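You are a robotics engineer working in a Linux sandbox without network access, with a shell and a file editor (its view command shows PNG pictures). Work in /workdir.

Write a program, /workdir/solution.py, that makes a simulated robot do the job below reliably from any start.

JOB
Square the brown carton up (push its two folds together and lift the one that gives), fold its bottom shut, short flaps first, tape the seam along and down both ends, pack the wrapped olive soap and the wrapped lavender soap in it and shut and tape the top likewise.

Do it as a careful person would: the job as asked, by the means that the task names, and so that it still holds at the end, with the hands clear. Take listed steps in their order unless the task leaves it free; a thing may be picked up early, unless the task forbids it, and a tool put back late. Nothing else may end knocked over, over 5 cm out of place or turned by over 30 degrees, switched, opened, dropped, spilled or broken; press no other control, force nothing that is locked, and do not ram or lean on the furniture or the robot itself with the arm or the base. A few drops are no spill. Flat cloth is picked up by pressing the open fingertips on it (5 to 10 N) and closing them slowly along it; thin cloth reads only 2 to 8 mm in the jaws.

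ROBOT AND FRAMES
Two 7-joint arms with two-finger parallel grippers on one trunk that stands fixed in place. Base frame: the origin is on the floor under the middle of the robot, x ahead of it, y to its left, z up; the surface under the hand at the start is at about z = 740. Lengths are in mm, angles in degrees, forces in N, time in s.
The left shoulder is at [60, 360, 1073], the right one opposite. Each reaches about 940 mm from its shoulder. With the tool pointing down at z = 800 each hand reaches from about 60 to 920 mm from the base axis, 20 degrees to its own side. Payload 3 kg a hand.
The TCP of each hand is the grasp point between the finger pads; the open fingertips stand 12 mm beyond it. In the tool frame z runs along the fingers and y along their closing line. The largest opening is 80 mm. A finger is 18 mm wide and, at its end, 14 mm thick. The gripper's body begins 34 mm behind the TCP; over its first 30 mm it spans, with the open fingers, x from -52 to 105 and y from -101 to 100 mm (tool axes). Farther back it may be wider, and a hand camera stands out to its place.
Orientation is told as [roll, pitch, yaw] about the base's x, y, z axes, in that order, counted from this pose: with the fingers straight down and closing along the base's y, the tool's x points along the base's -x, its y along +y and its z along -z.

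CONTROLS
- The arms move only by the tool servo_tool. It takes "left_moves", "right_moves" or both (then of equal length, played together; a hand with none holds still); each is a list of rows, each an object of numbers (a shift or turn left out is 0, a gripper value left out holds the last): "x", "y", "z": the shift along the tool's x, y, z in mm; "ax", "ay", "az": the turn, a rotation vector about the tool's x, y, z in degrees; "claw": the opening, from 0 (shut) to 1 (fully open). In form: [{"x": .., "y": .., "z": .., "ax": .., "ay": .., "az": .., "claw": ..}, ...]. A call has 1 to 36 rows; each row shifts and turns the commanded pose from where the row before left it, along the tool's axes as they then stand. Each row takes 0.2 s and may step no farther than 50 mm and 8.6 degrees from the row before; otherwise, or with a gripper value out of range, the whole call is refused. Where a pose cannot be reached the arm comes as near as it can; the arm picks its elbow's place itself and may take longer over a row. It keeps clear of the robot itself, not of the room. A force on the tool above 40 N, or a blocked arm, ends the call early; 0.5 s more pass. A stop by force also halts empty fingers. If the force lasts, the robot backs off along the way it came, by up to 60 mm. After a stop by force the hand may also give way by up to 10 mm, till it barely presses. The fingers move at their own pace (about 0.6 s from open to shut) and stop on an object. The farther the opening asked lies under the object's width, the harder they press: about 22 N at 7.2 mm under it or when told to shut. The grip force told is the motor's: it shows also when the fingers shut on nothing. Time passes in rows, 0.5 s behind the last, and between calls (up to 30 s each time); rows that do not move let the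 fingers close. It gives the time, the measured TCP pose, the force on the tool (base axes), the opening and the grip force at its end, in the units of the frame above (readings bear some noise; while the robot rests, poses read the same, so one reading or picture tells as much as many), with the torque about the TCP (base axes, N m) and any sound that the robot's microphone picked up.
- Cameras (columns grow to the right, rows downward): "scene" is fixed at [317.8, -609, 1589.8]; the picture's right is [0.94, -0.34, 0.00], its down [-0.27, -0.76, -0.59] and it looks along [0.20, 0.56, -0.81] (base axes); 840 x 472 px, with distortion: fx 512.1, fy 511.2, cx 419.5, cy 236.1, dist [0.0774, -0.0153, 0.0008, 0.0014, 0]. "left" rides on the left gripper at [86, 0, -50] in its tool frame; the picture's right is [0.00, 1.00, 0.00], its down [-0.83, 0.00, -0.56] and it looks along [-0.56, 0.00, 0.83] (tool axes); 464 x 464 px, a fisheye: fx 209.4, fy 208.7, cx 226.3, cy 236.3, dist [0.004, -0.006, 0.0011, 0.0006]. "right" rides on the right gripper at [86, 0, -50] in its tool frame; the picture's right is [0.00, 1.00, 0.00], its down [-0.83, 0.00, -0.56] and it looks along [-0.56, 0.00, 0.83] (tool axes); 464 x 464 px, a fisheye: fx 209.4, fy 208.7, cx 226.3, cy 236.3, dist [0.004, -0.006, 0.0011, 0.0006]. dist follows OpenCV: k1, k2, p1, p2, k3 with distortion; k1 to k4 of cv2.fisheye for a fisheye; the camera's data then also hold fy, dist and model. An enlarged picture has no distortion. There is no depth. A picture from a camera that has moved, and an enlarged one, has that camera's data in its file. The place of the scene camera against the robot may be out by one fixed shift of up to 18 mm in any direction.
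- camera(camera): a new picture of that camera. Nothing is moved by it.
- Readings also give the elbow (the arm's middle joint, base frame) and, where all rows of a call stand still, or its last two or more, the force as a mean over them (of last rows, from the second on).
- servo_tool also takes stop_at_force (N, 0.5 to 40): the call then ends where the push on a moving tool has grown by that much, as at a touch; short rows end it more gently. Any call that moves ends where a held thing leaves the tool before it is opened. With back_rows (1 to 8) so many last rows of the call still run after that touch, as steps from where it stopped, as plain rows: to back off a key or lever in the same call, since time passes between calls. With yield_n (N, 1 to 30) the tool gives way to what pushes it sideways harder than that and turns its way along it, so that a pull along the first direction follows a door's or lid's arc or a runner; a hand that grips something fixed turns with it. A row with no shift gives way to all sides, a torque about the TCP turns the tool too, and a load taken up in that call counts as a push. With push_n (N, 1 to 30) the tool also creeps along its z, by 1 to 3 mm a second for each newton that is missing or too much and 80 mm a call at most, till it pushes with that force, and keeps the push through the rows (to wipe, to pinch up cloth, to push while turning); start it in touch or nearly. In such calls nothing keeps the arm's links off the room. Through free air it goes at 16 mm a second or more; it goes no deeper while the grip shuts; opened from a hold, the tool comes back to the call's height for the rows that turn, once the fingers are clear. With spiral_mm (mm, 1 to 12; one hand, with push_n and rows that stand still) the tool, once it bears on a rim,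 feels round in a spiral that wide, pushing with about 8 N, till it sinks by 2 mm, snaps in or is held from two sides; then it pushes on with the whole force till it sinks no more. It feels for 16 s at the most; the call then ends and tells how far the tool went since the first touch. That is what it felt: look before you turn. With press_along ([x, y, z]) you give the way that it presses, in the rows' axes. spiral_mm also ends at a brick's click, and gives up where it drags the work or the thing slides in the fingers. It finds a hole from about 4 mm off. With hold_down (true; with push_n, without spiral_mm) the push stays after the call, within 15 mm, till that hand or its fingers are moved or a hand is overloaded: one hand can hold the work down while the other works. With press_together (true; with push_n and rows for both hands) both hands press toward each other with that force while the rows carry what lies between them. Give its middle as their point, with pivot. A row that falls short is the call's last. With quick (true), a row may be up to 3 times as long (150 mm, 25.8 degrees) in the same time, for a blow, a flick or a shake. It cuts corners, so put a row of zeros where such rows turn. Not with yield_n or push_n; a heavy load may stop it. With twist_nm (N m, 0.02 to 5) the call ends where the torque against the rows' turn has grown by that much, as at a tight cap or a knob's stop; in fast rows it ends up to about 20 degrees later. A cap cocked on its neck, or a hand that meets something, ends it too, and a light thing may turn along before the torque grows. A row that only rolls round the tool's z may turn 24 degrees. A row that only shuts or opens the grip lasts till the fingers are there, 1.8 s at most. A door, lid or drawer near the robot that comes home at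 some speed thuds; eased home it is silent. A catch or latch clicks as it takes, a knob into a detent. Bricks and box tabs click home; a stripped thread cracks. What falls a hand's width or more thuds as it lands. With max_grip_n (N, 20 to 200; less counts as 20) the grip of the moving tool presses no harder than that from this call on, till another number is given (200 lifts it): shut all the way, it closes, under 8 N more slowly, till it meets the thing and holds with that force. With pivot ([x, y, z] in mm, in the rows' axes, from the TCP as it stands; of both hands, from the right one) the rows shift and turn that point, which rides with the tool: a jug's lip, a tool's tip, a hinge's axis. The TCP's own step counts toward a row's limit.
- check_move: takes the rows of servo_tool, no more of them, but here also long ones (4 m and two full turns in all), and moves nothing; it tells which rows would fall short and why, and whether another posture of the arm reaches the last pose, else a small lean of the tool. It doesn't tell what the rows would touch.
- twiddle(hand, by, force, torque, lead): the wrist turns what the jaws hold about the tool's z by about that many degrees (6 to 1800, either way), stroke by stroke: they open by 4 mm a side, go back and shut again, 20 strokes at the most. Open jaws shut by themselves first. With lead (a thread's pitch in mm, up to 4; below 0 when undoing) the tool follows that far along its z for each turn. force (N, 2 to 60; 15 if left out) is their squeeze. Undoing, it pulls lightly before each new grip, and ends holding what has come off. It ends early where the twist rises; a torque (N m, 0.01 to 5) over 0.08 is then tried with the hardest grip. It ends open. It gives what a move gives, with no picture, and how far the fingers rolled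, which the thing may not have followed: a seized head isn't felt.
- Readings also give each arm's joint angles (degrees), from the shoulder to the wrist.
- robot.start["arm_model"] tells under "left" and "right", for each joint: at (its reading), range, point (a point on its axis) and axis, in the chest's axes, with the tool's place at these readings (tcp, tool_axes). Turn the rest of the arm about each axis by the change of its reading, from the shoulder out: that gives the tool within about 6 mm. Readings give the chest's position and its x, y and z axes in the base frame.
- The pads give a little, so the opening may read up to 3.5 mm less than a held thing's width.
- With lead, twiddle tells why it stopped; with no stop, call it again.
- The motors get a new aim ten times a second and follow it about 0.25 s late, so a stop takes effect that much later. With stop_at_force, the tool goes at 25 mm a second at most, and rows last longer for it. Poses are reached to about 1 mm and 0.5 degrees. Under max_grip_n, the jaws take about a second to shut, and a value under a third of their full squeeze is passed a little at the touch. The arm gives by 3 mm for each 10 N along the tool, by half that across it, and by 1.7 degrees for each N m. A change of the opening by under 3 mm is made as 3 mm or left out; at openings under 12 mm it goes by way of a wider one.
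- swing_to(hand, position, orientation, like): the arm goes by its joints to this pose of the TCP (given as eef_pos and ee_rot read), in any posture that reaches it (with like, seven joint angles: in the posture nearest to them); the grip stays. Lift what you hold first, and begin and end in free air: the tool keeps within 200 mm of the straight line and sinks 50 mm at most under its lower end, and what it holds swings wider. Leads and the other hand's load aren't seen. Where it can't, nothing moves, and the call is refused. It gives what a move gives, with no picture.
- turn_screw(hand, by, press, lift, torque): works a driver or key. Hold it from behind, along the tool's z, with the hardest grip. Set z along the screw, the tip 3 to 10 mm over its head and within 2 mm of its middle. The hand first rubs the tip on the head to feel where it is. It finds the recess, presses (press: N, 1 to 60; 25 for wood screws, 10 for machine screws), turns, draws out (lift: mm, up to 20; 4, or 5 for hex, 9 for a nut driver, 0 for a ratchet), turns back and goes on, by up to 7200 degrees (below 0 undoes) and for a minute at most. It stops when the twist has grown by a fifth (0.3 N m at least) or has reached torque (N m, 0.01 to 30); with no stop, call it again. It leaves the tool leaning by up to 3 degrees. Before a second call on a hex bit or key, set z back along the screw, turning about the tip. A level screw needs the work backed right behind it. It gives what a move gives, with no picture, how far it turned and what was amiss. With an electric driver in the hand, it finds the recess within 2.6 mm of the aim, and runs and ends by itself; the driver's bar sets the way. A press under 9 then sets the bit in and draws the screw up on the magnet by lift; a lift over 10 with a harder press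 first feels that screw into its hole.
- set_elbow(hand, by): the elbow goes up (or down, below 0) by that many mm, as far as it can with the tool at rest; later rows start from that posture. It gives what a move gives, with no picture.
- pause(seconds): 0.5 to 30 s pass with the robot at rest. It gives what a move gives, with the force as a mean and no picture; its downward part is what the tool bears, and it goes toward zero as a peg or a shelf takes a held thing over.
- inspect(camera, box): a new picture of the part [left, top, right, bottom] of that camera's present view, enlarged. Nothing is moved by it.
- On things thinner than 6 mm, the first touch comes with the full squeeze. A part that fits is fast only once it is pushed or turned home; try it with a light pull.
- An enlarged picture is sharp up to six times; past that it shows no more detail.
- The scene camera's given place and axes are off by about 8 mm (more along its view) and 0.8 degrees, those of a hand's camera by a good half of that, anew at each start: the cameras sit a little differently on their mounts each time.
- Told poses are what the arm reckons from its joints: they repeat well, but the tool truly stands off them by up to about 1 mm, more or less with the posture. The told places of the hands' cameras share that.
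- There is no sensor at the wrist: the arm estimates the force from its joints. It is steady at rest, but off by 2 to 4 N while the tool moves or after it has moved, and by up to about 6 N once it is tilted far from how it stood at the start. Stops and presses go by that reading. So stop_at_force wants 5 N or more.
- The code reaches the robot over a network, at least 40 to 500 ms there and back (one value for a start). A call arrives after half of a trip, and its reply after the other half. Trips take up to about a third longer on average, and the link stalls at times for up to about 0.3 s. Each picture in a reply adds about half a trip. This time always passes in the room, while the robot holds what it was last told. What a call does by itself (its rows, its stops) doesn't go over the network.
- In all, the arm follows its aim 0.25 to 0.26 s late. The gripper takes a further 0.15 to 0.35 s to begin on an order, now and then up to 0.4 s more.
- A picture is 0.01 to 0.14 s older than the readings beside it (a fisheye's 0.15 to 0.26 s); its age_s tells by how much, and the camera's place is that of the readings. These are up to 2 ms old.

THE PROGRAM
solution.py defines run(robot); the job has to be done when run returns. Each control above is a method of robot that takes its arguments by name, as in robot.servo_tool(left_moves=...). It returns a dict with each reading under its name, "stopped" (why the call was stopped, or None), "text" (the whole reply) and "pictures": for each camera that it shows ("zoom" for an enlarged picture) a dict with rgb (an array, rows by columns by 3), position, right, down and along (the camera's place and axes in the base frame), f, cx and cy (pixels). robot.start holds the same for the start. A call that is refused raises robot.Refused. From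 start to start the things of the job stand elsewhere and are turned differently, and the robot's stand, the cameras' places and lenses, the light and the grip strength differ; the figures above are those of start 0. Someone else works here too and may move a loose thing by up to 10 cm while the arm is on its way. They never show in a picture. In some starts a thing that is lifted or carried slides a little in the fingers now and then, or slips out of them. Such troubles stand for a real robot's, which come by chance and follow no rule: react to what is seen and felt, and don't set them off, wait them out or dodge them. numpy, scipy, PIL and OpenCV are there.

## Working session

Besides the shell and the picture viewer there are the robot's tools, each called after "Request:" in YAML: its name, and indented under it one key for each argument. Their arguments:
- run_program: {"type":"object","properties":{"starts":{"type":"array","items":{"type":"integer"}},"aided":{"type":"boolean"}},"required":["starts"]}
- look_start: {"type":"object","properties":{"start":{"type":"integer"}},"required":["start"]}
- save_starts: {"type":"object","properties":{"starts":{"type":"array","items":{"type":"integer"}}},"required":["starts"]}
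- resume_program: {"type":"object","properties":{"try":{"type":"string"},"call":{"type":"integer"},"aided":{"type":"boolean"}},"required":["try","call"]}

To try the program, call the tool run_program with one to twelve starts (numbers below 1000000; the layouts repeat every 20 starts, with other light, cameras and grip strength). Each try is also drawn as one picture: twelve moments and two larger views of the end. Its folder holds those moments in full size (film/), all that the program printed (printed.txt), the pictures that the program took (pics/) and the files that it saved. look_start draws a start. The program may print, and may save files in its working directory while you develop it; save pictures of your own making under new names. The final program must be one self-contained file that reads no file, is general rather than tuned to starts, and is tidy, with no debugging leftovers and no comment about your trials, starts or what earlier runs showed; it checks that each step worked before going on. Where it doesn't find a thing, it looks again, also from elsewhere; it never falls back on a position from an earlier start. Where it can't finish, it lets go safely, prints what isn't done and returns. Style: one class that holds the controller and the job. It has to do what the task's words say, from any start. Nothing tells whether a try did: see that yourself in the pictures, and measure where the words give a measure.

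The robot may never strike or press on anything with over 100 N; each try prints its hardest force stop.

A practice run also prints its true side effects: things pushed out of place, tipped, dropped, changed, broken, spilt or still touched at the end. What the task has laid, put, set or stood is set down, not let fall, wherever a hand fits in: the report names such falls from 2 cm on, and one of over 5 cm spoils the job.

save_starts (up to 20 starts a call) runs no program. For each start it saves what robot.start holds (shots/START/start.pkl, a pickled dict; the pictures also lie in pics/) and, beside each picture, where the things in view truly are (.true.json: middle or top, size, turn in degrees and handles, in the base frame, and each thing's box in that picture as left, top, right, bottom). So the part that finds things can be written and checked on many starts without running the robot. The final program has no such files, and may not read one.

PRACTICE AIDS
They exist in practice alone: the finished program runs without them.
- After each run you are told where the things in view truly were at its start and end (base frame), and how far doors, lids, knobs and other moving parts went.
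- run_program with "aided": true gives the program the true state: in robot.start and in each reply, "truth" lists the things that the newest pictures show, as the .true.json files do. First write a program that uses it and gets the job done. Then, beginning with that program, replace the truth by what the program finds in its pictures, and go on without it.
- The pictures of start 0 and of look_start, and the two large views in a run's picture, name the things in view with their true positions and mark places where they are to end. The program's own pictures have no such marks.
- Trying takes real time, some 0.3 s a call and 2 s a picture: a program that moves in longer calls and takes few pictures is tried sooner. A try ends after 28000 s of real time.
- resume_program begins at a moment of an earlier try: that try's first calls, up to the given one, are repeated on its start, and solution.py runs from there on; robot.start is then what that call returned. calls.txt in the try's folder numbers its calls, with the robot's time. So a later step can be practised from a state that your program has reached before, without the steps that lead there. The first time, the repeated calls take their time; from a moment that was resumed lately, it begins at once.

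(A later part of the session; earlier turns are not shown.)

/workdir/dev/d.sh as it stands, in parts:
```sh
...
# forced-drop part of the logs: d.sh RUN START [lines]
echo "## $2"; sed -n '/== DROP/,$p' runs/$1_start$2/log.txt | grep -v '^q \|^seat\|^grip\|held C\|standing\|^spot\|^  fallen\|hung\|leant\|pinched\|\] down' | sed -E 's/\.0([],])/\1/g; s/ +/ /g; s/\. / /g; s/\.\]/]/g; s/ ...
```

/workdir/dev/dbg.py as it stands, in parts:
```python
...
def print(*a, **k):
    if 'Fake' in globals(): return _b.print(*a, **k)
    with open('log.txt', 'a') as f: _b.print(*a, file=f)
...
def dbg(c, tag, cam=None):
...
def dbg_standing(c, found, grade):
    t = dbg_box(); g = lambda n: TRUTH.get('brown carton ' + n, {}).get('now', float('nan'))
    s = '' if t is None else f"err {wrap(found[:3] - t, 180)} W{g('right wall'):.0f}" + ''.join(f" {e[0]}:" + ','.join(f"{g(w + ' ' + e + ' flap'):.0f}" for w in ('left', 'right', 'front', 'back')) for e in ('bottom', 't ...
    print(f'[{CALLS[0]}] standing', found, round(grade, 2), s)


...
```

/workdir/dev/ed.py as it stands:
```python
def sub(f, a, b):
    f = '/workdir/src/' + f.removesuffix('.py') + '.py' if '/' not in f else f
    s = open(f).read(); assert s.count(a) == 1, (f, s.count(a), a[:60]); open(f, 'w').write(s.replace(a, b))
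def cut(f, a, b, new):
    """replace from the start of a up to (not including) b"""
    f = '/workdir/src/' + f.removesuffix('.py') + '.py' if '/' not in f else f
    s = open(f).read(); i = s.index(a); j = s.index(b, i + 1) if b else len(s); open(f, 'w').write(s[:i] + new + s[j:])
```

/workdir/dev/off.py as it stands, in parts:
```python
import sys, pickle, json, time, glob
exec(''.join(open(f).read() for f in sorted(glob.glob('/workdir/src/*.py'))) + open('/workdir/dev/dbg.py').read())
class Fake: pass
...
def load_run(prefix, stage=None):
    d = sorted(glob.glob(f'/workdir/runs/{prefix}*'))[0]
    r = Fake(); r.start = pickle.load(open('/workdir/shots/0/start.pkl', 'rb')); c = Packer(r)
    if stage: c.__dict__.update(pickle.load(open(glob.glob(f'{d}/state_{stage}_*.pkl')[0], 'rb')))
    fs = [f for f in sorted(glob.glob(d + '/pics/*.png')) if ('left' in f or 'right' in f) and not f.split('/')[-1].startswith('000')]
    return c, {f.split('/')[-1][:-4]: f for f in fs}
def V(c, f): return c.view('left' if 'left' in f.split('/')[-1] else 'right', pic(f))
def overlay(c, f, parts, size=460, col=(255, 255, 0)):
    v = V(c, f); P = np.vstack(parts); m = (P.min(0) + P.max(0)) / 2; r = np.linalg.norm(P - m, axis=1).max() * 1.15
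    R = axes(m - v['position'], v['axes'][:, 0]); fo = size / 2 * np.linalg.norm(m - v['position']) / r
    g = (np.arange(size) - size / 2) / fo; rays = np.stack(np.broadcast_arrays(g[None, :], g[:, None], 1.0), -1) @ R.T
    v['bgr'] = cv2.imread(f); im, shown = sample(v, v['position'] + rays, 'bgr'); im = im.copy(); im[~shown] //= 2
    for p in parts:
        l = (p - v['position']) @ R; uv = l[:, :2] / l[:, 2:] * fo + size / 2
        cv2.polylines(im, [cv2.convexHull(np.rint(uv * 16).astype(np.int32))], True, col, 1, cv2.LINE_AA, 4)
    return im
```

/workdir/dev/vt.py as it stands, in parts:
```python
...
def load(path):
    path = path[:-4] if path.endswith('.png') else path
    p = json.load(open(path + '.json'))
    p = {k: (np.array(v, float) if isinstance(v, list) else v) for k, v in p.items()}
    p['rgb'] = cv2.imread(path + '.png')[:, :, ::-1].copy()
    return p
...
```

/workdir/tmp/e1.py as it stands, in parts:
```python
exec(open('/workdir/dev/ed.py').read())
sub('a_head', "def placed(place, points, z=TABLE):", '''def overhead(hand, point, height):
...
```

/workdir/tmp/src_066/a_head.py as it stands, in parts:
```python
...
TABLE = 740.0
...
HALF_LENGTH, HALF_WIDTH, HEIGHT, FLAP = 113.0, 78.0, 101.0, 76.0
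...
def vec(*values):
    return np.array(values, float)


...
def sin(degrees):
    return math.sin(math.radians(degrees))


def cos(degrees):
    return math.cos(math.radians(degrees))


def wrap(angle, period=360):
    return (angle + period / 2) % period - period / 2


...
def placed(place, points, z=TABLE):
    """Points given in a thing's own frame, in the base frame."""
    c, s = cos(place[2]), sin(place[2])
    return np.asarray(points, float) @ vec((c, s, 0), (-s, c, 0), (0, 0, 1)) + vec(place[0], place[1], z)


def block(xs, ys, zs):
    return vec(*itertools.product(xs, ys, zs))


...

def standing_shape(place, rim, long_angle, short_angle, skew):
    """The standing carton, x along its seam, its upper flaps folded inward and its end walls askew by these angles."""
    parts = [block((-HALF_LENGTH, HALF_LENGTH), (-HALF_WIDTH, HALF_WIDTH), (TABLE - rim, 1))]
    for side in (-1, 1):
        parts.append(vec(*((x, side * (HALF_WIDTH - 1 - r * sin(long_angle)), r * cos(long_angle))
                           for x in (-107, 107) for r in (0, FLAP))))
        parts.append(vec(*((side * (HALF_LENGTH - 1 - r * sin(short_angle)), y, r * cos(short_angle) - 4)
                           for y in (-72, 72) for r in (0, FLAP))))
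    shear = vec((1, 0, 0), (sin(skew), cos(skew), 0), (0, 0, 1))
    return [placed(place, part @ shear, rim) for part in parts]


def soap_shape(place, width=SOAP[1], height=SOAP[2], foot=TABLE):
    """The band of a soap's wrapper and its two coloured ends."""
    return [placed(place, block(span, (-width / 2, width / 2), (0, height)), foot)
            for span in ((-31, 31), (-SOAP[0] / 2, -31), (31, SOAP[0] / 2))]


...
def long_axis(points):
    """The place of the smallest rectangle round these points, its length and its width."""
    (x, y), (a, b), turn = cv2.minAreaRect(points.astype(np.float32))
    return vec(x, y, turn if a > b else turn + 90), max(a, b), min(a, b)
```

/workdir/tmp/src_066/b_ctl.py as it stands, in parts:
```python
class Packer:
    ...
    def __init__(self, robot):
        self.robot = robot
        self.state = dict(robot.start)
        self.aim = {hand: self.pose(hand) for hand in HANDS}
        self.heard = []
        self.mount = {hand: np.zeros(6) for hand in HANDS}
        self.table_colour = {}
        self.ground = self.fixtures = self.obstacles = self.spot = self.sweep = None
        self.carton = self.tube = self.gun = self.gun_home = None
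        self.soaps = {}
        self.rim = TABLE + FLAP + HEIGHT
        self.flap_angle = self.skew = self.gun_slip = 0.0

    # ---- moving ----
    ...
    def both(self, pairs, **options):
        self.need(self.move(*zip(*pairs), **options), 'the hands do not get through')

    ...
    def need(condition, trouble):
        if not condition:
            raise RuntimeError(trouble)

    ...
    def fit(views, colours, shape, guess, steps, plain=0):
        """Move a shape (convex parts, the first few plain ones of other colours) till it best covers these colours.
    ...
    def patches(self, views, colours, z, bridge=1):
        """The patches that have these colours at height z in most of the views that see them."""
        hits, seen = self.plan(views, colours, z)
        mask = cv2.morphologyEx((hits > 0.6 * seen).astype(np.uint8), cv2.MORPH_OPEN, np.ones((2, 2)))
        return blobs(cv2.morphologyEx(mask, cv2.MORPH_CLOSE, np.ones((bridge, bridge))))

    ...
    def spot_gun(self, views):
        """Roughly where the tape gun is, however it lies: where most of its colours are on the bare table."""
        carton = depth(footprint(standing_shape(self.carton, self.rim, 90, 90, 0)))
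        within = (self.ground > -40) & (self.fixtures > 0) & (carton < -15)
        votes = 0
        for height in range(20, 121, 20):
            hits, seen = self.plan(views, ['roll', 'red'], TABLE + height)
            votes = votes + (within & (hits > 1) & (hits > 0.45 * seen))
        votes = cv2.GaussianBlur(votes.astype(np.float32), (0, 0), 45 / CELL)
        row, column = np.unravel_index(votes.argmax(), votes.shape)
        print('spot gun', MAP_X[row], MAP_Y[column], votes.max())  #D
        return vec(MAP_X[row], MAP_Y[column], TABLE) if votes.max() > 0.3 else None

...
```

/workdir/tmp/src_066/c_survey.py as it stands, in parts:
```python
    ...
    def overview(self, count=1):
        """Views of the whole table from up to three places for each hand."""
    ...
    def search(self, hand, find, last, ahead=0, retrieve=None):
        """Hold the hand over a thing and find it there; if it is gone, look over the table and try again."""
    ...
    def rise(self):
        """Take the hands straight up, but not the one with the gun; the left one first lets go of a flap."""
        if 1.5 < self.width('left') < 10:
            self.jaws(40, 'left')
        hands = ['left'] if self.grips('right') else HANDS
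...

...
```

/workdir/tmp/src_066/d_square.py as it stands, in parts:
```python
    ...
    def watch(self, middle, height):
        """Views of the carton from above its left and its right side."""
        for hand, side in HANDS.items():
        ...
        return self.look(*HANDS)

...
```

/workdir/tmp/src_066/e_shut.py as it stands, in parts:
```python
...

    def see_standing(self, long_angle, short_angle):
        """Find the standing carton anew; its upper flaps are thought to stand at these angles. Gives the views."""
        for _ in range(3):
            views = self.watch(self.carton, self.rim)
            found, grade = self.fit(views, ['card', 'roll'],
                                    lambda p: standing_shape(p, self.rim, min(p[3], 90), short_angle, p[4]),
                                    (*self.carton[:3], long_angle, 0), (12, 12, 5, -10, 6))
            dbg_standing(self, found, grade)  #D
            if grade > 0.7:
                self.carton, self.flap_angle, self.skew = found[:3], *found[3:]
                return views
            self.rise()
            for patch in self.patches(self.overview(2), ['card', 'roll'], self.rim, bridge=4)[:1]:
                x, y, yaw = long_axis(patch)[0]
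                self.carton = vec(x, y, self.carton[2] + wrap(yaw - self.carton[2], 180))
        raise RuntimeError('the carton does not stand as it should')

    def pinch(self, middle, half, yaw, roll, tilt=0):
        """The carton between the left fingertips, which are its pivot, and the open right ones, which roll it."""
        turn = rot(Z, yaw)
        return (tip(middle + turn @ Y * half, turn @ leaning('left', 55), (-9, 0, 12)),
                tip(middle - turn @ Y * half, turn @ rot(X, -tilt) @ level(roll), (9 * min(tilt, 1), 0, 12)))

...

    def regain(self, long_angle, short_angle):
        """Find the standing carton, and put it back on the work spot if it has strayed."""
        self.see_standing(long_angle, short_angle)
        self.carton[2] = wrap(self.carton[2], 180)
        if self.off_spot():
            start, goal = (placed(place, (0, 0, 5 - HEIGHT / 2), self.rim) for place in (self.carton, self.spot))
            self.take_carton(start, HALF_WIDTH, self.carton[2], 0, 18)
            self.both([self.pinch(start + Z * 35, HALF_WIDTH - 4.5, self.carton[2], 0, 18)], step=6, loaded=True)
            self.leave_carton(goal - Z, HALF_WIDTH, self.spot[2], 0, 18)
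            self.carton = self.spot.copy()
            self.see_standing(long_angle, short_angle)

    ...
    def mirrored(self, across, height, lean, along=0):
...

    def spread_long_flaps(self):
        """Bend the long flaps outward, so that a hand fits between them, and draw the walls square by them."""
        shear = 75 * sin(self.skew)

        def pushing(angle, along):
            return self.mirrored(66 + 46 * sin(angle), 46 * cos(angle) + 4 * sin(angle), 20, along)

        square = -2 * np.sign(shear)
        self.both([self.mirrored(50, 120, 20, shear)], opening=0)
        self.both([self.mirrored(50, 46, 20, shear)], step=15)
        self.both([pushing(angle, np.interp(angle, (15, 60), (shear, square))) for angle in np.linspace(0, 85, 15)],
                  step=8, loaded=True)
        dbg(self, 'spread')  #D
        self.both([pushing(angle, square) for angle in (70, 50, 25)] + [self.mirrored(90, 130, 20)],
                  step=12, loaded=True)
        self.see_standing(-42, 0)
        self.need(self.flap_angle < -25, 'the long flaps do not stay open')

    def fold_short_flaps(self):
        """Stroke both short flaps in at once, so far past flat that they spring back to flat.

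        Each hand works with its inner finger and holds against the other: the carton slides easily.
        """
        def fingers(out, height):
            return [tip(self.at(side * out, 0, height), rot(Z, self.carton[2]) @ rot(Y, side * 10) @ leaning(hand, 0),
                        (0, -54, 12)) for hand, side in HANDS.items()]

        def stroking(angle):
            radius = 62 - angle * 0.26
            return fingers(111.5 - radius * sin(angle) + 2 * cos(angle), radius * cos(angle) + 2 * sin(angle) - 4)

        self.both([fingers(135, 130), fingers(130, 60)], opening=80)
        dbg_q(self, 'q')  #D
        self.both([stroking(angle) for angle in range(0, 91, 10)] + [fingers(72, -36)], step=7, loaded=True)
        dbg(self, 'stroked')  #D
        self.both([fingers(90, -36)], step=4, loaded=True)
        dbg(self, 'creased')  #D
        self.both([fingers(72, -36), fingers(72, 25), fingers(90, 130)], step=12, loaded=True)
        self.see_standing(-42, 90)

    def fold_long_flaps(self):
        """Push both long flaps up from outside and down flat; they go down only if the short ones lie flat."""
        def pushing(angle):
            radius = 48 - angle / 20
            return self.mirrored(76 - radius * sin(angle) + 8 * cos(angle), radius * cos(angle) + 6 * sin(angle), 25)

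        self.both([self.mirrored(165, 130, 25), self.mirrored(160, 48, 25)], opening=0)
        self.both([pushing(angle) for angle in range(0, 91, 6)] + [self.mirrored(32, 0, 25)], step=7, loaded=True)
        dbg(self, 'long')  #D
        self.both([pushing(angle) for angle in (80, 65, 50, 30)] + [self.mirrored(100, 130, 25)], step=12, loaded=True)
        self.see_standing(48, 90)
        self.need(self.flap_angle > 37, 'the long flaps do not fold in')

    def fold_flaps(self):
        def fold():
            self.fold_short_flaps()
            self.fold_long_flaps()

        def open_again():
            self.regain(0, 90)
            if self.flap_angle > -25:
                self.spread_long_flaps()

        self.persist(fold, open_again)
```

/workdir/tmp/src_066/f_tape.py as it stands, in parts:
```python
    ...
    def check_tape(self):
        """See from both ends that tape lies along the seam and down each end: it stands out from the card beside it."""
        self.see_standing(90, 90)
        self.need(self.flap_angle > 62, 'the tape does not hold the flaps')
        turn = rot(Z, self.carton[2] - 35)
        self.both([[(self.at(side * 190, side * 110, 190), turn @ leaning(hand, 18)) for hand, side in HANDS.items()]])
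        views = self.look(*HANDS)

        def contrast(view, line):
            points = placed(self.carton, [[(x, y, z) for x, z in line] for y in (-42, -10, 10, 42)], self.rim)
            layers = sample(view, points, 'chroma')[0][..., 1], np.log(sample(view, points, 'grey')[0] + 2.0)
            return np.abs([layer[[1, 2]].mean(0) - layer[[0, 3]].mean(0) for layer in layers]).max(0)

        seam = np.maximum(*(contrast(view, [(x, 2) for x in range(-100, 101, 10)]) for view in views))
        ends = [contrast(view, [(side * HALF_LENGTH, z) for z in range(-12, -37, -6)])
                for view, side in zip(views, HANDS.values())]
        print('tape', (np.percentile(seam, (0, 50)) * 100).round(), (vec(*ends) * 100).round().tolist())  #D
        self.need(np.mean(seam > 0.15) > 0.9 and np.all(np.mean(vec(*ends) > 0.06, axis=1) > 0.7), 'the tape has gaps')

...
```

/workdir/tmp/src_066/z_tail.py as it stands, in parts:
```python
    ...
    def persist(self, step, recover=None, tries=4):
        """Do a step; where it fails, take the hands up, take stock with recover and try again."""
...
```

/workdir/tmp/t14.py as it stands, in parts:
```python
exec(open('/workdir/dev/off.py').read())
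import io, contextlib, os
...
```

```bash
cd /workdir
python3 - <<'E'
exec(open('/workdir/dev/ed.py').read())
cut('a_head','def standing_shape(','def soap_shape(','''def standing_shape(place, rim, left=90, right=90, short=90, skew=0):
    """The standing carton, x along its seam.

    The angles tell how far its upper flaps are folded in, and how far its end walls stand askew.
    """
    parts = [block((-HALF_LENGTH, HALF_LENGTH), (-HALF_WIDTH, HALF_WIDTH), (TABLE - rim, 1))]
    short = min(short, 90)
    for side, long in ((1, min(left, 90)), (-1, min(right, 90))):
        parts.append(vec(*((x, side * (HALF_WIDTH - 1 - r * sin(long)), r * cos(long))
                           for x in (-107, 107) for r in (0, FLAP))))
        parts.append(vec(*((side * (HALF_LENGTH - 1 - r * sin(short)), y, r * cos(short) - 4)
                           for y in (-72, 72) for r in (0, FLAP))))
    shear = vec((1, 0, 0), (sin(skew), cos(skew), 0), (0, 0, 1))
    return [placed(place, part @ shear, rim) for part in parts]


''')
sub('b_ctl','standing_shape(self.carton, self.rim, 90, 90, 0)','standing_shape(self.carton, self.rim)')
E
cat > tmp/t16.py <<'E'
exec(open('/workdir/dev/off.py').read())
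for run in sys.argv[1:]:
    c,P=load_run(run,1); d=glob.glob(f'/workdir/runs/{run}*')[0]
    L=[l for l in open(d+'/log.txt') if l.startswith('tube') or '] standing' in l or l.startswith('==') or re.search(r'\] (spread|creased|long) ',l)]
    ks=sorted(P); pairs=[]
    for a,b in zip(ks,ks[1:]):
        if 'left' in a and 'right' in b:
            pa,pb=json.load(open(P[a][:-4]+'.json')),json.load(open(P[b][:-4]+'.json'))
            if abs(pa['along'][1]+0.755)<0.03 and abs(pb['along'][1]-0.755)<0.03 and abs(pa['along'][0])<0.05: pairs.append((P[a],P[b]))
    print('##',run,len(pairs),sum('standing' in l or l.startswith('tube') for l in L))
    i=0; tag='up'
    for l in L:
        if l.startswith('=='): tag='s'+l.split()[1]; continue
        if not('standing' in l or l.startswith('tube')): tag=l.split()[1]; continue
        pr=pairs[i]; i+=1
        if l.startswith('tube'): continue
        old=vec(*map(float,re.search(r'standing \[(.*?)\]',l)[1].split()))
        vs=[V(c,f) for f in pr]; rim=917 if vs[0]['position'][2]>1130 else 843
        short=90 if tag in('creased','long','s4','s8') else 0
        la={'spread':-42,'creased':-42,'long':48,'s4':90,'s8':90,'s7':-42}.get(tag,0 if old[3]>-20 else -42)
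        gs=[(*old[:3]+vec(4,-4,2),a,b,0) for a,b in ((la,la),(-42,46),(46,-42))]
        p,g=c.fit(vs,['card','roll'],lambda p: standing_shape(p,rim,p[3],p[4],short,p[5]),gs,(12,12,5,-10,-10,6))
        s,_=c.fit(vs,['card','roll'],lambda q: standing_shape(p,rim,p[3],p[4],q[0],p[5]),[[0],[45],[80]],(10,))
        print(f"{tag}:{(p[:3]-old[:3]).round().astype(int).tolist()} {old[3]:.0f}->{p[3]:.0f},{p[4]:.0f} s{s[0]:.0f}".replace(', ',','),end=' | ',flush=True)
    print()
E
(python3 tmp/t16.py 066_start59 066_start54 066_start71 065_start43 > tmp/o1.txt 2>&1 & python3 tmp/t16.py 066_start52 066_start55 065_start40 065_start50 > tmp/o2.txt 2>&1; wait); cat tmp/o1.txt tmp/o2.txt
```

```text
## 066_start59 13 13
s3:[0,0,0] -0->-1,-1 s1 | s3:[0,1,0] 2->3,-1 s-1 | spread:[0,0,0] -41->-42,-40 s-1 | creased:[0,0,0] -41->-42,-40 s45 | long:[-1,-1,0] -21->-42,32 s80 | long:[-1,-2,0] -9->-42,34 s80 | long:[0,-3,0] 31->-42,33 s80 | spread:[-1,-1,0] -41->-42,33 s80 | creased:[0,-1,-1] -41->-42,33 s80 | long:[-1,0,-1] -16->-43,34 s80 | long:[0,-2,0] -11->-35,34 s80 | long:[0,-5,1] -2->-35,34 s80 | 
## 066_start54 14 14
s3:[0,0,0] 1->1,1 s3 | s3:[0,0,0] 2->2,1 s0 | spread:[0,0,0] -40->-44,-41 s0 | creased:[0,0,1] -41->-45,-41 s45 | long:[0,-1,0] 45->39,46 s80 | s4:[0,0,0] 78->77,86 s90 | s5:[0,0,1] 2->-0,1 s0 | spread:[0,0,0] -41->-46,-40 s0 | spread:[0,0,0] -41->-46,-40 s0 | spread:[0,0,0] -41->-46,-40 s1 | creased:[0,-1,0] -41->-46,-39 s45 | long:[0,0,0] 46->46,46 s80 | s8:[0,0,0] 80->79,88 s90 | 
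## 066_start71 17 17
s3:[0,1,0] -1->-1,-1 s3 | s3:[0,1,0] -2->-1,-5 s0 | spread:[0,0,0] -39->-42,-36 s-1 | creased:[0,0,-1] -40->-42,-35 s45 | long:[0,2,0] 44->46,43 s80 | s4:[1,-1,0] 53->84,78 s90 | s4:[1,0,1] 52->86,79 s90 | s4:[0,0,0] 53->84,78 s90 | s4:[0,0,0] 80->83,76 s81 | s5:[0,1,0] -1->1,-4 s-1 | spread:[0,-1,0] -39->-41,-36 s-1 | spread:[0,-1,0] -39->-41,-38 s-1 | spread:[0,-1,0] -39->-41,-36 s-1 | creased:[0,-2,0] -38->-42,-36 s27 | long:[0,2,0] 44->46,42 s80 | s8:[0,1,0] 69->86,73 s90 | 
## 065_start43 14 14
s3:[1,0,0] -0->-0,-1 s4 | s3:[0,0,0] -1->-0,-1 s-0 | spread:[0,0,0] -40->-40,-41 s-1 | creased:[0,0,0] -40->-41,-40 s45 | long:[0,0,0] 46->46,46 s80 | s4:[0,0,0] 76->78,84 s90 | s5:[0,-1,0] 0->-1,2 s-0 | spread:[0,0,0] -41->-41,-41 s-0 | spread:[0,0,0] -41->-41,-41 s-1 | spread:[0,0,0] -41->-41,-41 s-0 | creased:[0,0,0] -41->-41,-40 s45 | long:[0,0,0] 48->48,48 s80 | s8:[0,0,0] 78->88,77 s90 | 
## 066_start52 15 15
s3:[-1,-1,-1] 1->-1,17 s-1 | s3:[0,0,0] 5->6,1 s0 | spread:[0,0,1] -41->-44,-35 s0 | creased:[-1,1,2] -42->-45,-35 s45 | long:[0,-2,0] 45->43,46 s80 | s4:[0,1,0] 81->79,91 s90 | s5:[0,0,1] 3->-2,1 s1 | spread:[0,0,1] -41->-42,-34 s0 | spread:[0,-1,0] -42->-42,-35 s0 | spread:[0,0,1] -41->-42,-35 s1 | creased:[0,0,1] -41->-42,-34 s45 | long:[0,1,0] 47->47,46 s80 | s8:[0,0,0] 56->74,87 s90 | s8:[0,0,0] 92->82,89 s90 | 
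## 066_start55 14 14
s3:[1,0,0] -0->0,-1 s-5 | s3:[0,0,0] 2->6,-1 s-0 | spread:[0,0,0] -41->-41,-41 s-1 | creased:[0,0,1] -41->-42,-41 s33 | long:[0,0,0] 45->45,45 s80 | s4:[0,0,0] 86->85,80 s90 | s5:[0,-1,0] 2->-2,2 s-0 | spread:[0,0,0] -41->-43,-40 s-0 | spread:[0,0,0] -42->-43,-41 s-0 | spread:[0,0,0] -42->-42,-41 s-0 | creased:[0,-1,0] -41->-43,-40 s45 | long:[0,0,0] 49->50,49 s80 | s8:[0,0,0] 81->79,82 s90 | 
## 065_start40 21 21
s3:[1,0,0] -0->1,-1 s-4 | s3:[0,0,0] 3->4,-0 s-1 | spread:[0,0,0] -42->-42,-42 s-1 | creased:[0,0,0] -41->-42,-41 s45 | long:[0,-1,0] 46->45,46 s80 | s4:[-1,0,-1] 54->79,90 s90 | s4:[0,0,0] 54->88,77 s90 | s4:[-1,0,0] 88->78,92 s90 | s5:[0,-1,0] -1->-10,3 s-1 | spread:[0,0,0] -41->-41,-41 s-1 | spread:[0,0,0] -41->-41,-41 s-1 | spread:[0,0,0] -41->-41,-41 s-1 | spread:[0,0,0] -41->-41,-41 s-1 | creased:[0,0,0] -41->-41,-41 s45 | long:[0,0,0] 46->46,46 s80 | s8:[0,0,0] 52->90,65 s77 | s8:[0,0,0] 55->77,73 s90 | s8:[1,0,-1] 54->80,76 s90 | s8:[1,0,0] 52->82,73 s90 | s8:[0,0,0] 83->83,88 s90 | 
## 065_start50 14 14
s3:[0,1,0] 0->-0,0 s-4 | s3:[0,1,0] -0->1,-1 s0 | spread:[0,-1,0] -38->-38,-38 s0 | creased:[0,-1,1] -38->-39,-38 s45 | long:[0,1,0] 44->45,43 s80 | s4:[-1,0,0] 80->77,86 s90 | s5:[0,1,-1] 0->2,-2 s0 | spread:[1,-1,0] -39->-45,-39 s0 | spread:[0,0,0] -39->-39,-38 s0 | spread:[0,1,0] -39->-48,-40 s0 | creased:[0,0,-1] -38->-47,-37 s45 | long:[-1,2,-1] 45->46,43 s80 | s8:[-1,1,1] 78->88,78 s90 | 
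```

```bash
cd /workdir; python3 - <<'E'
exec(open('/workdir/dev/ed.py').read())
import re,glob
cut('e_shut','    def see_standing(','    def pinch(','''    def fit_standing(self, views):
        """The standing carton's place, the angles of its flaps and its skew, and how well these fit."""
        found = vec(*self.carton, 0)
        for _ in range(2):
            states = itertools.product((-42, 0, 46, 85), (-42, 0, 46, 85), (0, 90))
            found, grade = self.fit(views, ['card', 'roll'], lambda p: standing_shape(p, self.rim, *p[3:]),
                                    [(*found[:3], *flaps, found[-1]) for flaps in states], (12, 12, 5, -10, -10, 0, 6))
        return found, grade

    def see_standing(self):
        """Find the standing carton anew."""
        for _ in range(3):
            found, grade = self.fit_standing(self.watch(self.carton, self.rim))
            dbg_standing(self, found, grade)  #D
            if grade > 0.7:
                self.carton, self.long_flaps, self.short_flaps, self.skew = found[:3], found[3:5], *found[5:]
                return
            self.rise()
            for patch in self.patches(self.overview(2), ['card', 'roll'], self.rim, bridge=4)[:1]:
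                x, y, yaw = long_axis(patch)[0]
                self.carton = vec(x, y, self.carton[2] + wrap(yaw - self.carton[2], 180))
        raise RuntimeError('the carton does not stand as it should')

''')
for f in glob.glob('/workdir/src/*.py'):
    s=open(f).read()
    s=re.sub(r'lambda: self\.(regain|see_standing)\([-\d]+, \d+\)',r'self.\1',s)
    s=re.sub(r'self\.(regain|see_standing)\(([-\d]+, \d+|long_angle, short_angle)\)',r'self.\1()',s)
    s=s.replace('def regain(self, long_angle, short_angle)','def regain(self)')
    open(f,'w').write(s)
sub('b_ctl','''        self.flap_angle = self.skew = self.gun_slip = 0.0
''','''        self.long_flaps = np.zeros(2)
        self.short_flaps = self.skew = self.gun_slip = 0.0
''')
sub('e_shut',"self.need(self.flap_angle < -25, 'the long flaps do not stay open')","self.need(self.long_flaps.max() < -22, 'the long flaps do not stay open')")
sub('e_shut','''        self.both([fingers(72, -36), fingers(72, 25), fingers(90, 130)], step=12, loaded=True)
        self.see_standing()
''','''        self.both([fingers(72, -36), fingers(72, 25), fingers(90, 130)], step=12, loaded=True)
        self.see_standing()
        self.need(self.short_flaps > 45, 'the short flaps do not fold in')
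''')
cut('e_shut','    def fold_long_flaps(',None,'''    def fold_long_flaps(self):
        """Push both long flaps up from outside and down flat; they go down only if the short ones lie flat.

        The fingers lean out farther than the flaps, or they would lift the carton by the flaps' edges.
        A flap that is in already is pressed down from the first, to hold the carton against the other hand.
        """
        def pushing(angle):
            radius = 44 - angle / 40
            return self.mirrored(76 - radius * sin(angle) + 6 * cos(angle), radius * cos(angle) + 4 * sin(angle),
                                 max(50 - angle / 2, 25))

        folding = [self.mirrored(165, 130, 50), self.mirrored(160, 42, 50), *map(pushing, range(0, 91, 6))]
        holding = [self.mirrored(70, 130, 25), self.mirrored(60, 60, 25)] + [self.mirrored(38, 1, 25)] * 16
        is_in = self.long_flaps > 20
        way = [[held[k] if is_in[k] else pushed[k] for k in range(2)] for pushed, held in zip(folding, holding)]
        self.both(way[:2], opening=0)
        if is_in.any():
            self.both([[way[2 if is_in[k] else 1][k] for k in range(2)]], step=4, loaded=True)
        self.both(way[2:] + [self.mirrored(34, height, 25) for height in (3, 1.5, 0)], step=7, loaded=True)
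        dbg(self, 'long')  #D
        self.both([pushing(angle) for angle in (80, 65, 50)] + [self.mirrored(100, 130, 25)], step=12, loaded=True)
        self.see_standing()
        self.need(self.long_flaps.min() > 30 and self.long_flaps.mean() > 37, 'the long flaps do not fold in')

    def fold_flaps(self):
        def start_again():
            self.regain()
            if self.long_flaps.max() < -22:
                self.fold_short_flaps()

        self.persist(self.fold_short_flaps, self.regain)
        self.persist(self.fold_long_flaps, start_again)
''')
sub('f_tape',"self.need(self.flap_angle > 62, 'the tape does not hold the flaps')","self.need(self.long_flaps.mean() > 62, 'the tape does not hold the flaps')")
E
grep -n 'flap_angle\|regain(.\+)\|see_standing(.\+)' src/*.py; cat > tmp/t16.py <<'E'
exec(open('/workdir/dev/off.py').read())
for run in sorted(d.split('/')[-1] for k in sys.argv[1:] for d in glob.glob(f'/workdir/runs/{k}*')):
    if not glob.glob(f'/workdir/runs/{run}/state_1*'): continue
    c,P=load_run(run,1); d=glob.glob(f'/workdir/runs/{run}*')[0]
    L=[l for l in open(d+'/log.txt') if l.startswith('tube') or '] standing' in l or l.startswith('==') or re.search(r'\] (spread|creased|long) ',l)]
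    ks=sorted(P); pairs=[]
    for a,b in zip(ks,ks[1:]):
        if 'left' in a and 'right' in b:
            pa,pb=json.load(open(P[a][:-4]+'.json')),json.load(open(P[b][:-4]+'.json'))
            if abs(pa['along'][1]+0.755)<0.03 and abs(pb['along'][1]-0.755)<0.03 and abs(pa['along'][0])<0.05: pairs.append((P[a],P[b]))
    if len(pairs)!=sum('standing' in l or l.startswith('tube') for l in L): continue
    i=0; tag='up'
    for l in L:
        if l.startswith('=='): tag='s'+l.split()[1]; continue
        if not('standing' in l or l.startswith('tube')): tag=l.split()[1]; continue
        pr=pairs[i]; i+=1
        if l.startswith('tube'): continue
        old=vec(*map(float,re.search(r'standing \[(.*?)\]',l)[1].split()))
        vs=[V(c,f) for f in pr]; c.rim=917 if vs[0]['position'][2]>1130 else 843
        m=(vs[0]['position']+vs[1]['position'])/2
        c.carton=vec(m[0],m[1],old[2]+4*(-1)**i); t0=time.time()
        p,g=c.fit_standing(vs)
        print(json.dumps([run,tag,old.tolist(),p.tolist(),float(g),float(l.split(']')[2].split()[0]),time.time()-t0]),flush=True)
E
(timeout 560 python3 tmp/t16.py 065 > tmp/o1.txt 2>&1 & timeout 560 python3 tmp/t16.py 066 > tmp/o2.txt 2>&1; wait); cat > tmp/t17.py <<'E'
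import json,numpy as np,collections
np.set_printoptions(precision=1,suppress=True,linewidth=200)
R=[json.loads(l) for f in ('o1','o2') for l in open(f'/workdir/tmp/{f}.txt') if l[0]=='[']
G=collections.defaultdict(list)
for run,tag,old,p,g,g0,t in R:
    if run.endswith('59') and old[1]!=0 and tag in('long',) : print(run,tag,np.array(p),round(g,2)); continue
    if tag in('s4','s8'): tag='taped' if old[3]>62 else 'held'
    G[tag].append([*(np.array(p[:3])-old[:3]),p[6]-old[4],p[3],p[4],(p[3]+p[4])/2,p[5],100*g,100*(g-g0),t])
for k,v in G.items(): v=np.array(v); print(k,len(v),'\n  min',v.min(0),'\n  max',v.max(0))
E
python3 tmp/t17.py
```

```text
src/e_shut.py:12:    def see_standing(self):
src/e_shut.py:84:    def regain(self):
066_start59 long [474.9  93.7  16.8 -41.1 -18.8  90.    3. ] 0.89
066_start59 long [474.2  93.3  16.4 -41.2  33.4  90.    3.1] 0.97
066_start59 long [469.7 178.   11.9 -41.8  33.1  90.    3.4] 0.96
066_start59 long [478.2 124.5  11.4 -42.7  33.   90.    2.6] 0.91
066_start59 long [478.4 125.1  11.5 -12.   33.5  90.    2.8] 0.97
066_start59 long [470.1 178.3  12.1 -34.8  33.9  90.    3.2] 0.93
s3 46 
  min [-1.5 -0.9 -0.5 -0.6 -3.7 -5.  -4.   0.  82.2 -6.3  0.3] 
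  max [ 1.   1.2  1.1  0.5  6.3 42.9 21.1  0.  97.1  0.8  0.5]
spread 94 
  min [ -2.1  -1.3  -1.1  -0.7 -51.4 -42.5 -46.2   0.   76.7  -0.7   0.3] 
  max [ 0.4  0.8  0.6  0.4 -2.3 32.7 -4.3 90.  97.5 16.6  0.4]
creased 45 
  min [ -0.6  -1.6  -0.6  -0.7 -45.5 -42.  -43.6  90.   75.6  -0.5   0.3] 
  max [  0.6   0.8   1.1   0.8 -38.1  33.2  -4.4  90.   96.1  12.1   0.4]
long 43 
  min [-0.9 -1.4 -0.9 -1.3 29.9 42.5 37.1 90.  87.6 -0.8  0.3] 
  max [ 0.4  2.   0.5  0.4 49.7 48.8 49.1 90.  97.4  5.6  0.4]
held 21 
  min [-0.5 -1.  -1.4 -1.5 29.  51.3 47.  90.  83.2 -3.9  0.4] 
  max [ 1.1  0.8  1.   0.7 98.1 85.8 75.5 90.  96.8  4.2  0.5]
taped 46 
  min [-0.7 -0.5 -0.6 -0.8 53.6 54.3 54.3 90.  85.8 -0.8  0.4] 
  max [ 0.5  0.8  0.9  0.7 88.1 89.6 84.2 90.  96.8  3.9  0.4]
s5 22 
  min [-0.5 -1.  -0.4 -0.5 -8.  -3.2 -3.5  0.  87.6 -0.7  0.4] 
  max [ 0.5  1.1  0.4  0.6  4.8  5.9  5.   0.  97.2  2.   0.4]
```

```bash
cd /workdir; python3 - <<'E'
import json,numpy as np
np.set_printoptions(precision=1,suppress=True,linewidth=200)
R=[json.loads(l) for f in ('o1','o2') for l in open(f'/workdir/tmp/{f}.txt') if l[0]=='[']
for run,tag,old,p,g,g0,t in R:
    if (tag=='s3' and max(p[3:5])>10) or (tag=='spread' and (max(p[3:5])>-32 or p[5]>0)) or (tag=='long' and min(p[3:5])<42 and not run.endswith('59')) or g<0.83: print(run,tag,old[3],np.array(p),round(g,2),g0)
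E
p=runs/066_start54/pics; ls $p | grep png | sed -n 24,34p | tr '\n' ' '
```

```text
065_start40 long 45.9 [550.8 114.3  11.2  31.7  46.3  90.    4.2] 0.91 0.89
065_start42 long 44.6 [539.6 112.8  11.4  34.8  45.9  90.    2.3] 0.93 0.88
065_start44 long 47.5 [541.2 102.8   7.   38.8  48.8  90.    0.4] 0.92 0.86
065_start47 long 43.5 [540.9 110.1  10.3  29.9  44.3  90.    2.3] 0.91 0.87
065_start48 long 42.5 [541.1 107.8  13.5  37.2  43.8  90.    2.7] 0.91 0.88
065_start48 spread -40.3 [552.  108.2  17.4 -39.9 -34.    0.   -0.4] 0.82 0.82
065_start48 creased -39.6 [553.4 108.6  17.2 -40.  -34.2  90.    0.5] 0.82 0.82
065_start50 spread -39.3 [558.1 111.5  11.6  -2.3 -38.2   0.   -2.3] 0.82 0.82
065_start50 creased -38.5 [558.4 110.6  11.6 -39.4 -37.5  90.   -2.1] 0.82 0.81
066_start52 s3 0.7 [547.3  76.7 -88.5  -0.8  42.9   0.    0.5] 0.84 0.9
066_start52 spread -41.2 [555.5  91.7  15.1 -41.5 -34.5   0.   -1.4] 0.8 0.8
066_start52 creased -41.3 [555.5  91.4  15.3 -42.  -34.5  90.   -1.1] 0.82 0.82
066_start54 long 45.2 [425.8 196.4  18.4  37.9  46.2  90.    2.7] 0.91 0.88
066_start54 spread -41.1 [428.9 196.8  18.1 -45.4 -39.5   0.   -2.4] 0.81 0.8
066_start54 creased -40.7 [429.1 196.6  18.2 -45.1 -38.8  90.   -1.1] 0.82 0.81
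066_start56 spread -40.3 [545.1 109.7   9.4 -40.4 -39.9   0.   -2.3] 0.83 0.83
066_start57 spread -41.3 [556.1 113.7  11.9 -41.5 -41.1   0.   -1.7] 0.82 0.82
066_start57 creased -40.9 [557.  112.6  11.7 -42.  -40.2  90.   -0.9] 0.83 0.83
066_start58 creased -40.3 [544.9 106.1  10.6 -42.5 -35.2  90.   -1.6] 0.83 0.83
066_start59 spread -41.2 [464.2 187.5   9.3 -41.3  32.7  90.    2.9] 0.96 0.79
066_start71 s3 -1.0 [557.8  84.4 -87.4  -1.1  -0.4   0.    2.9] 0.82 0.82
066_start71 spread -39.2 [553.4 108.2   6.1 -41.8 -35.6   0.   -0.5] 0.8 0.8
066_start71 spread -38.9 [554.2 107.3   4.5 -40.7 -35.8   0.   -2.8] 0.79 0.79
066_start71 spread -38.8 [554.4 106.4   4.4 -41.1 -35.6   0.   -3.1] 0.77 0.76
066_start71 creased -38.4 [552.6 105.8   3.8 -40.8 -35.7  90.   -3.5] 0.76 0.76
066_start80 long 41.8 [536.1 122.8  10.2  36.8  43.8  90.    3. ] 0.93 0.89
146_left.png 147_right.png 156_left.png 157_right.png 166_left.png 167_right.png 177_right.png 182_right.png 187_right.png 218_right.png 222_left.png 
```

```bash
cd /workdir; cat > tmp/t18.py <<'E'
exec(open('/workdir/dev/off.py').read())
R=[json.loads(l) for f in ('o1','o2') for l in open(f'/workdir/tmp/{f}.txt') if l[0]=='[']
ims=[]
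for run,test in (('065_start47',lambda t,p,g:t=='long' and p[3]<35),('065_start50',lambda t,p,g:t=='spread' and p[3]>-10),('066_start71',lambda t,p,g:g<0.765),('066_start52',lambda t,p,g:t=='s3' and p[4]>30)):
    rows=[r for r in R if r[0]==run]; k=[i for i,r in enumerate(rows) if test(r[1],r[3],r[4])][0]; p=rows[k][3]
    c,P=load_run(run,1); ks=sorted(P); pairs=[]
    for a,b in zip(ks,ks[1:]):
        if 'left' in a and 'right' in b:
            pa,pb=json.load(open(P[a][:-4]+'.json')),json.load(open(P[b][:-4]+'.json'))
            if abs(pa['along'][1]+0.755)<0.03 and abs(pb['along'][1]-0.755)<0.03 and abs(pa['along'][0])<0.05: pairs.append((P[a],P[b]))
    pr=pairs[k+1]; rim=917 if V(c,pr[0])['position'][2]>1130 else 843
    ims.append(np.vstack([overlay(c,f,standing_shape(p,rim,*p[3:]),350) for f in pr]))
cv2.imwrite('tmp/a.jpg',np.hstack(ims))
E
python3 tmp/t18.py
```

```text
(no output)
```

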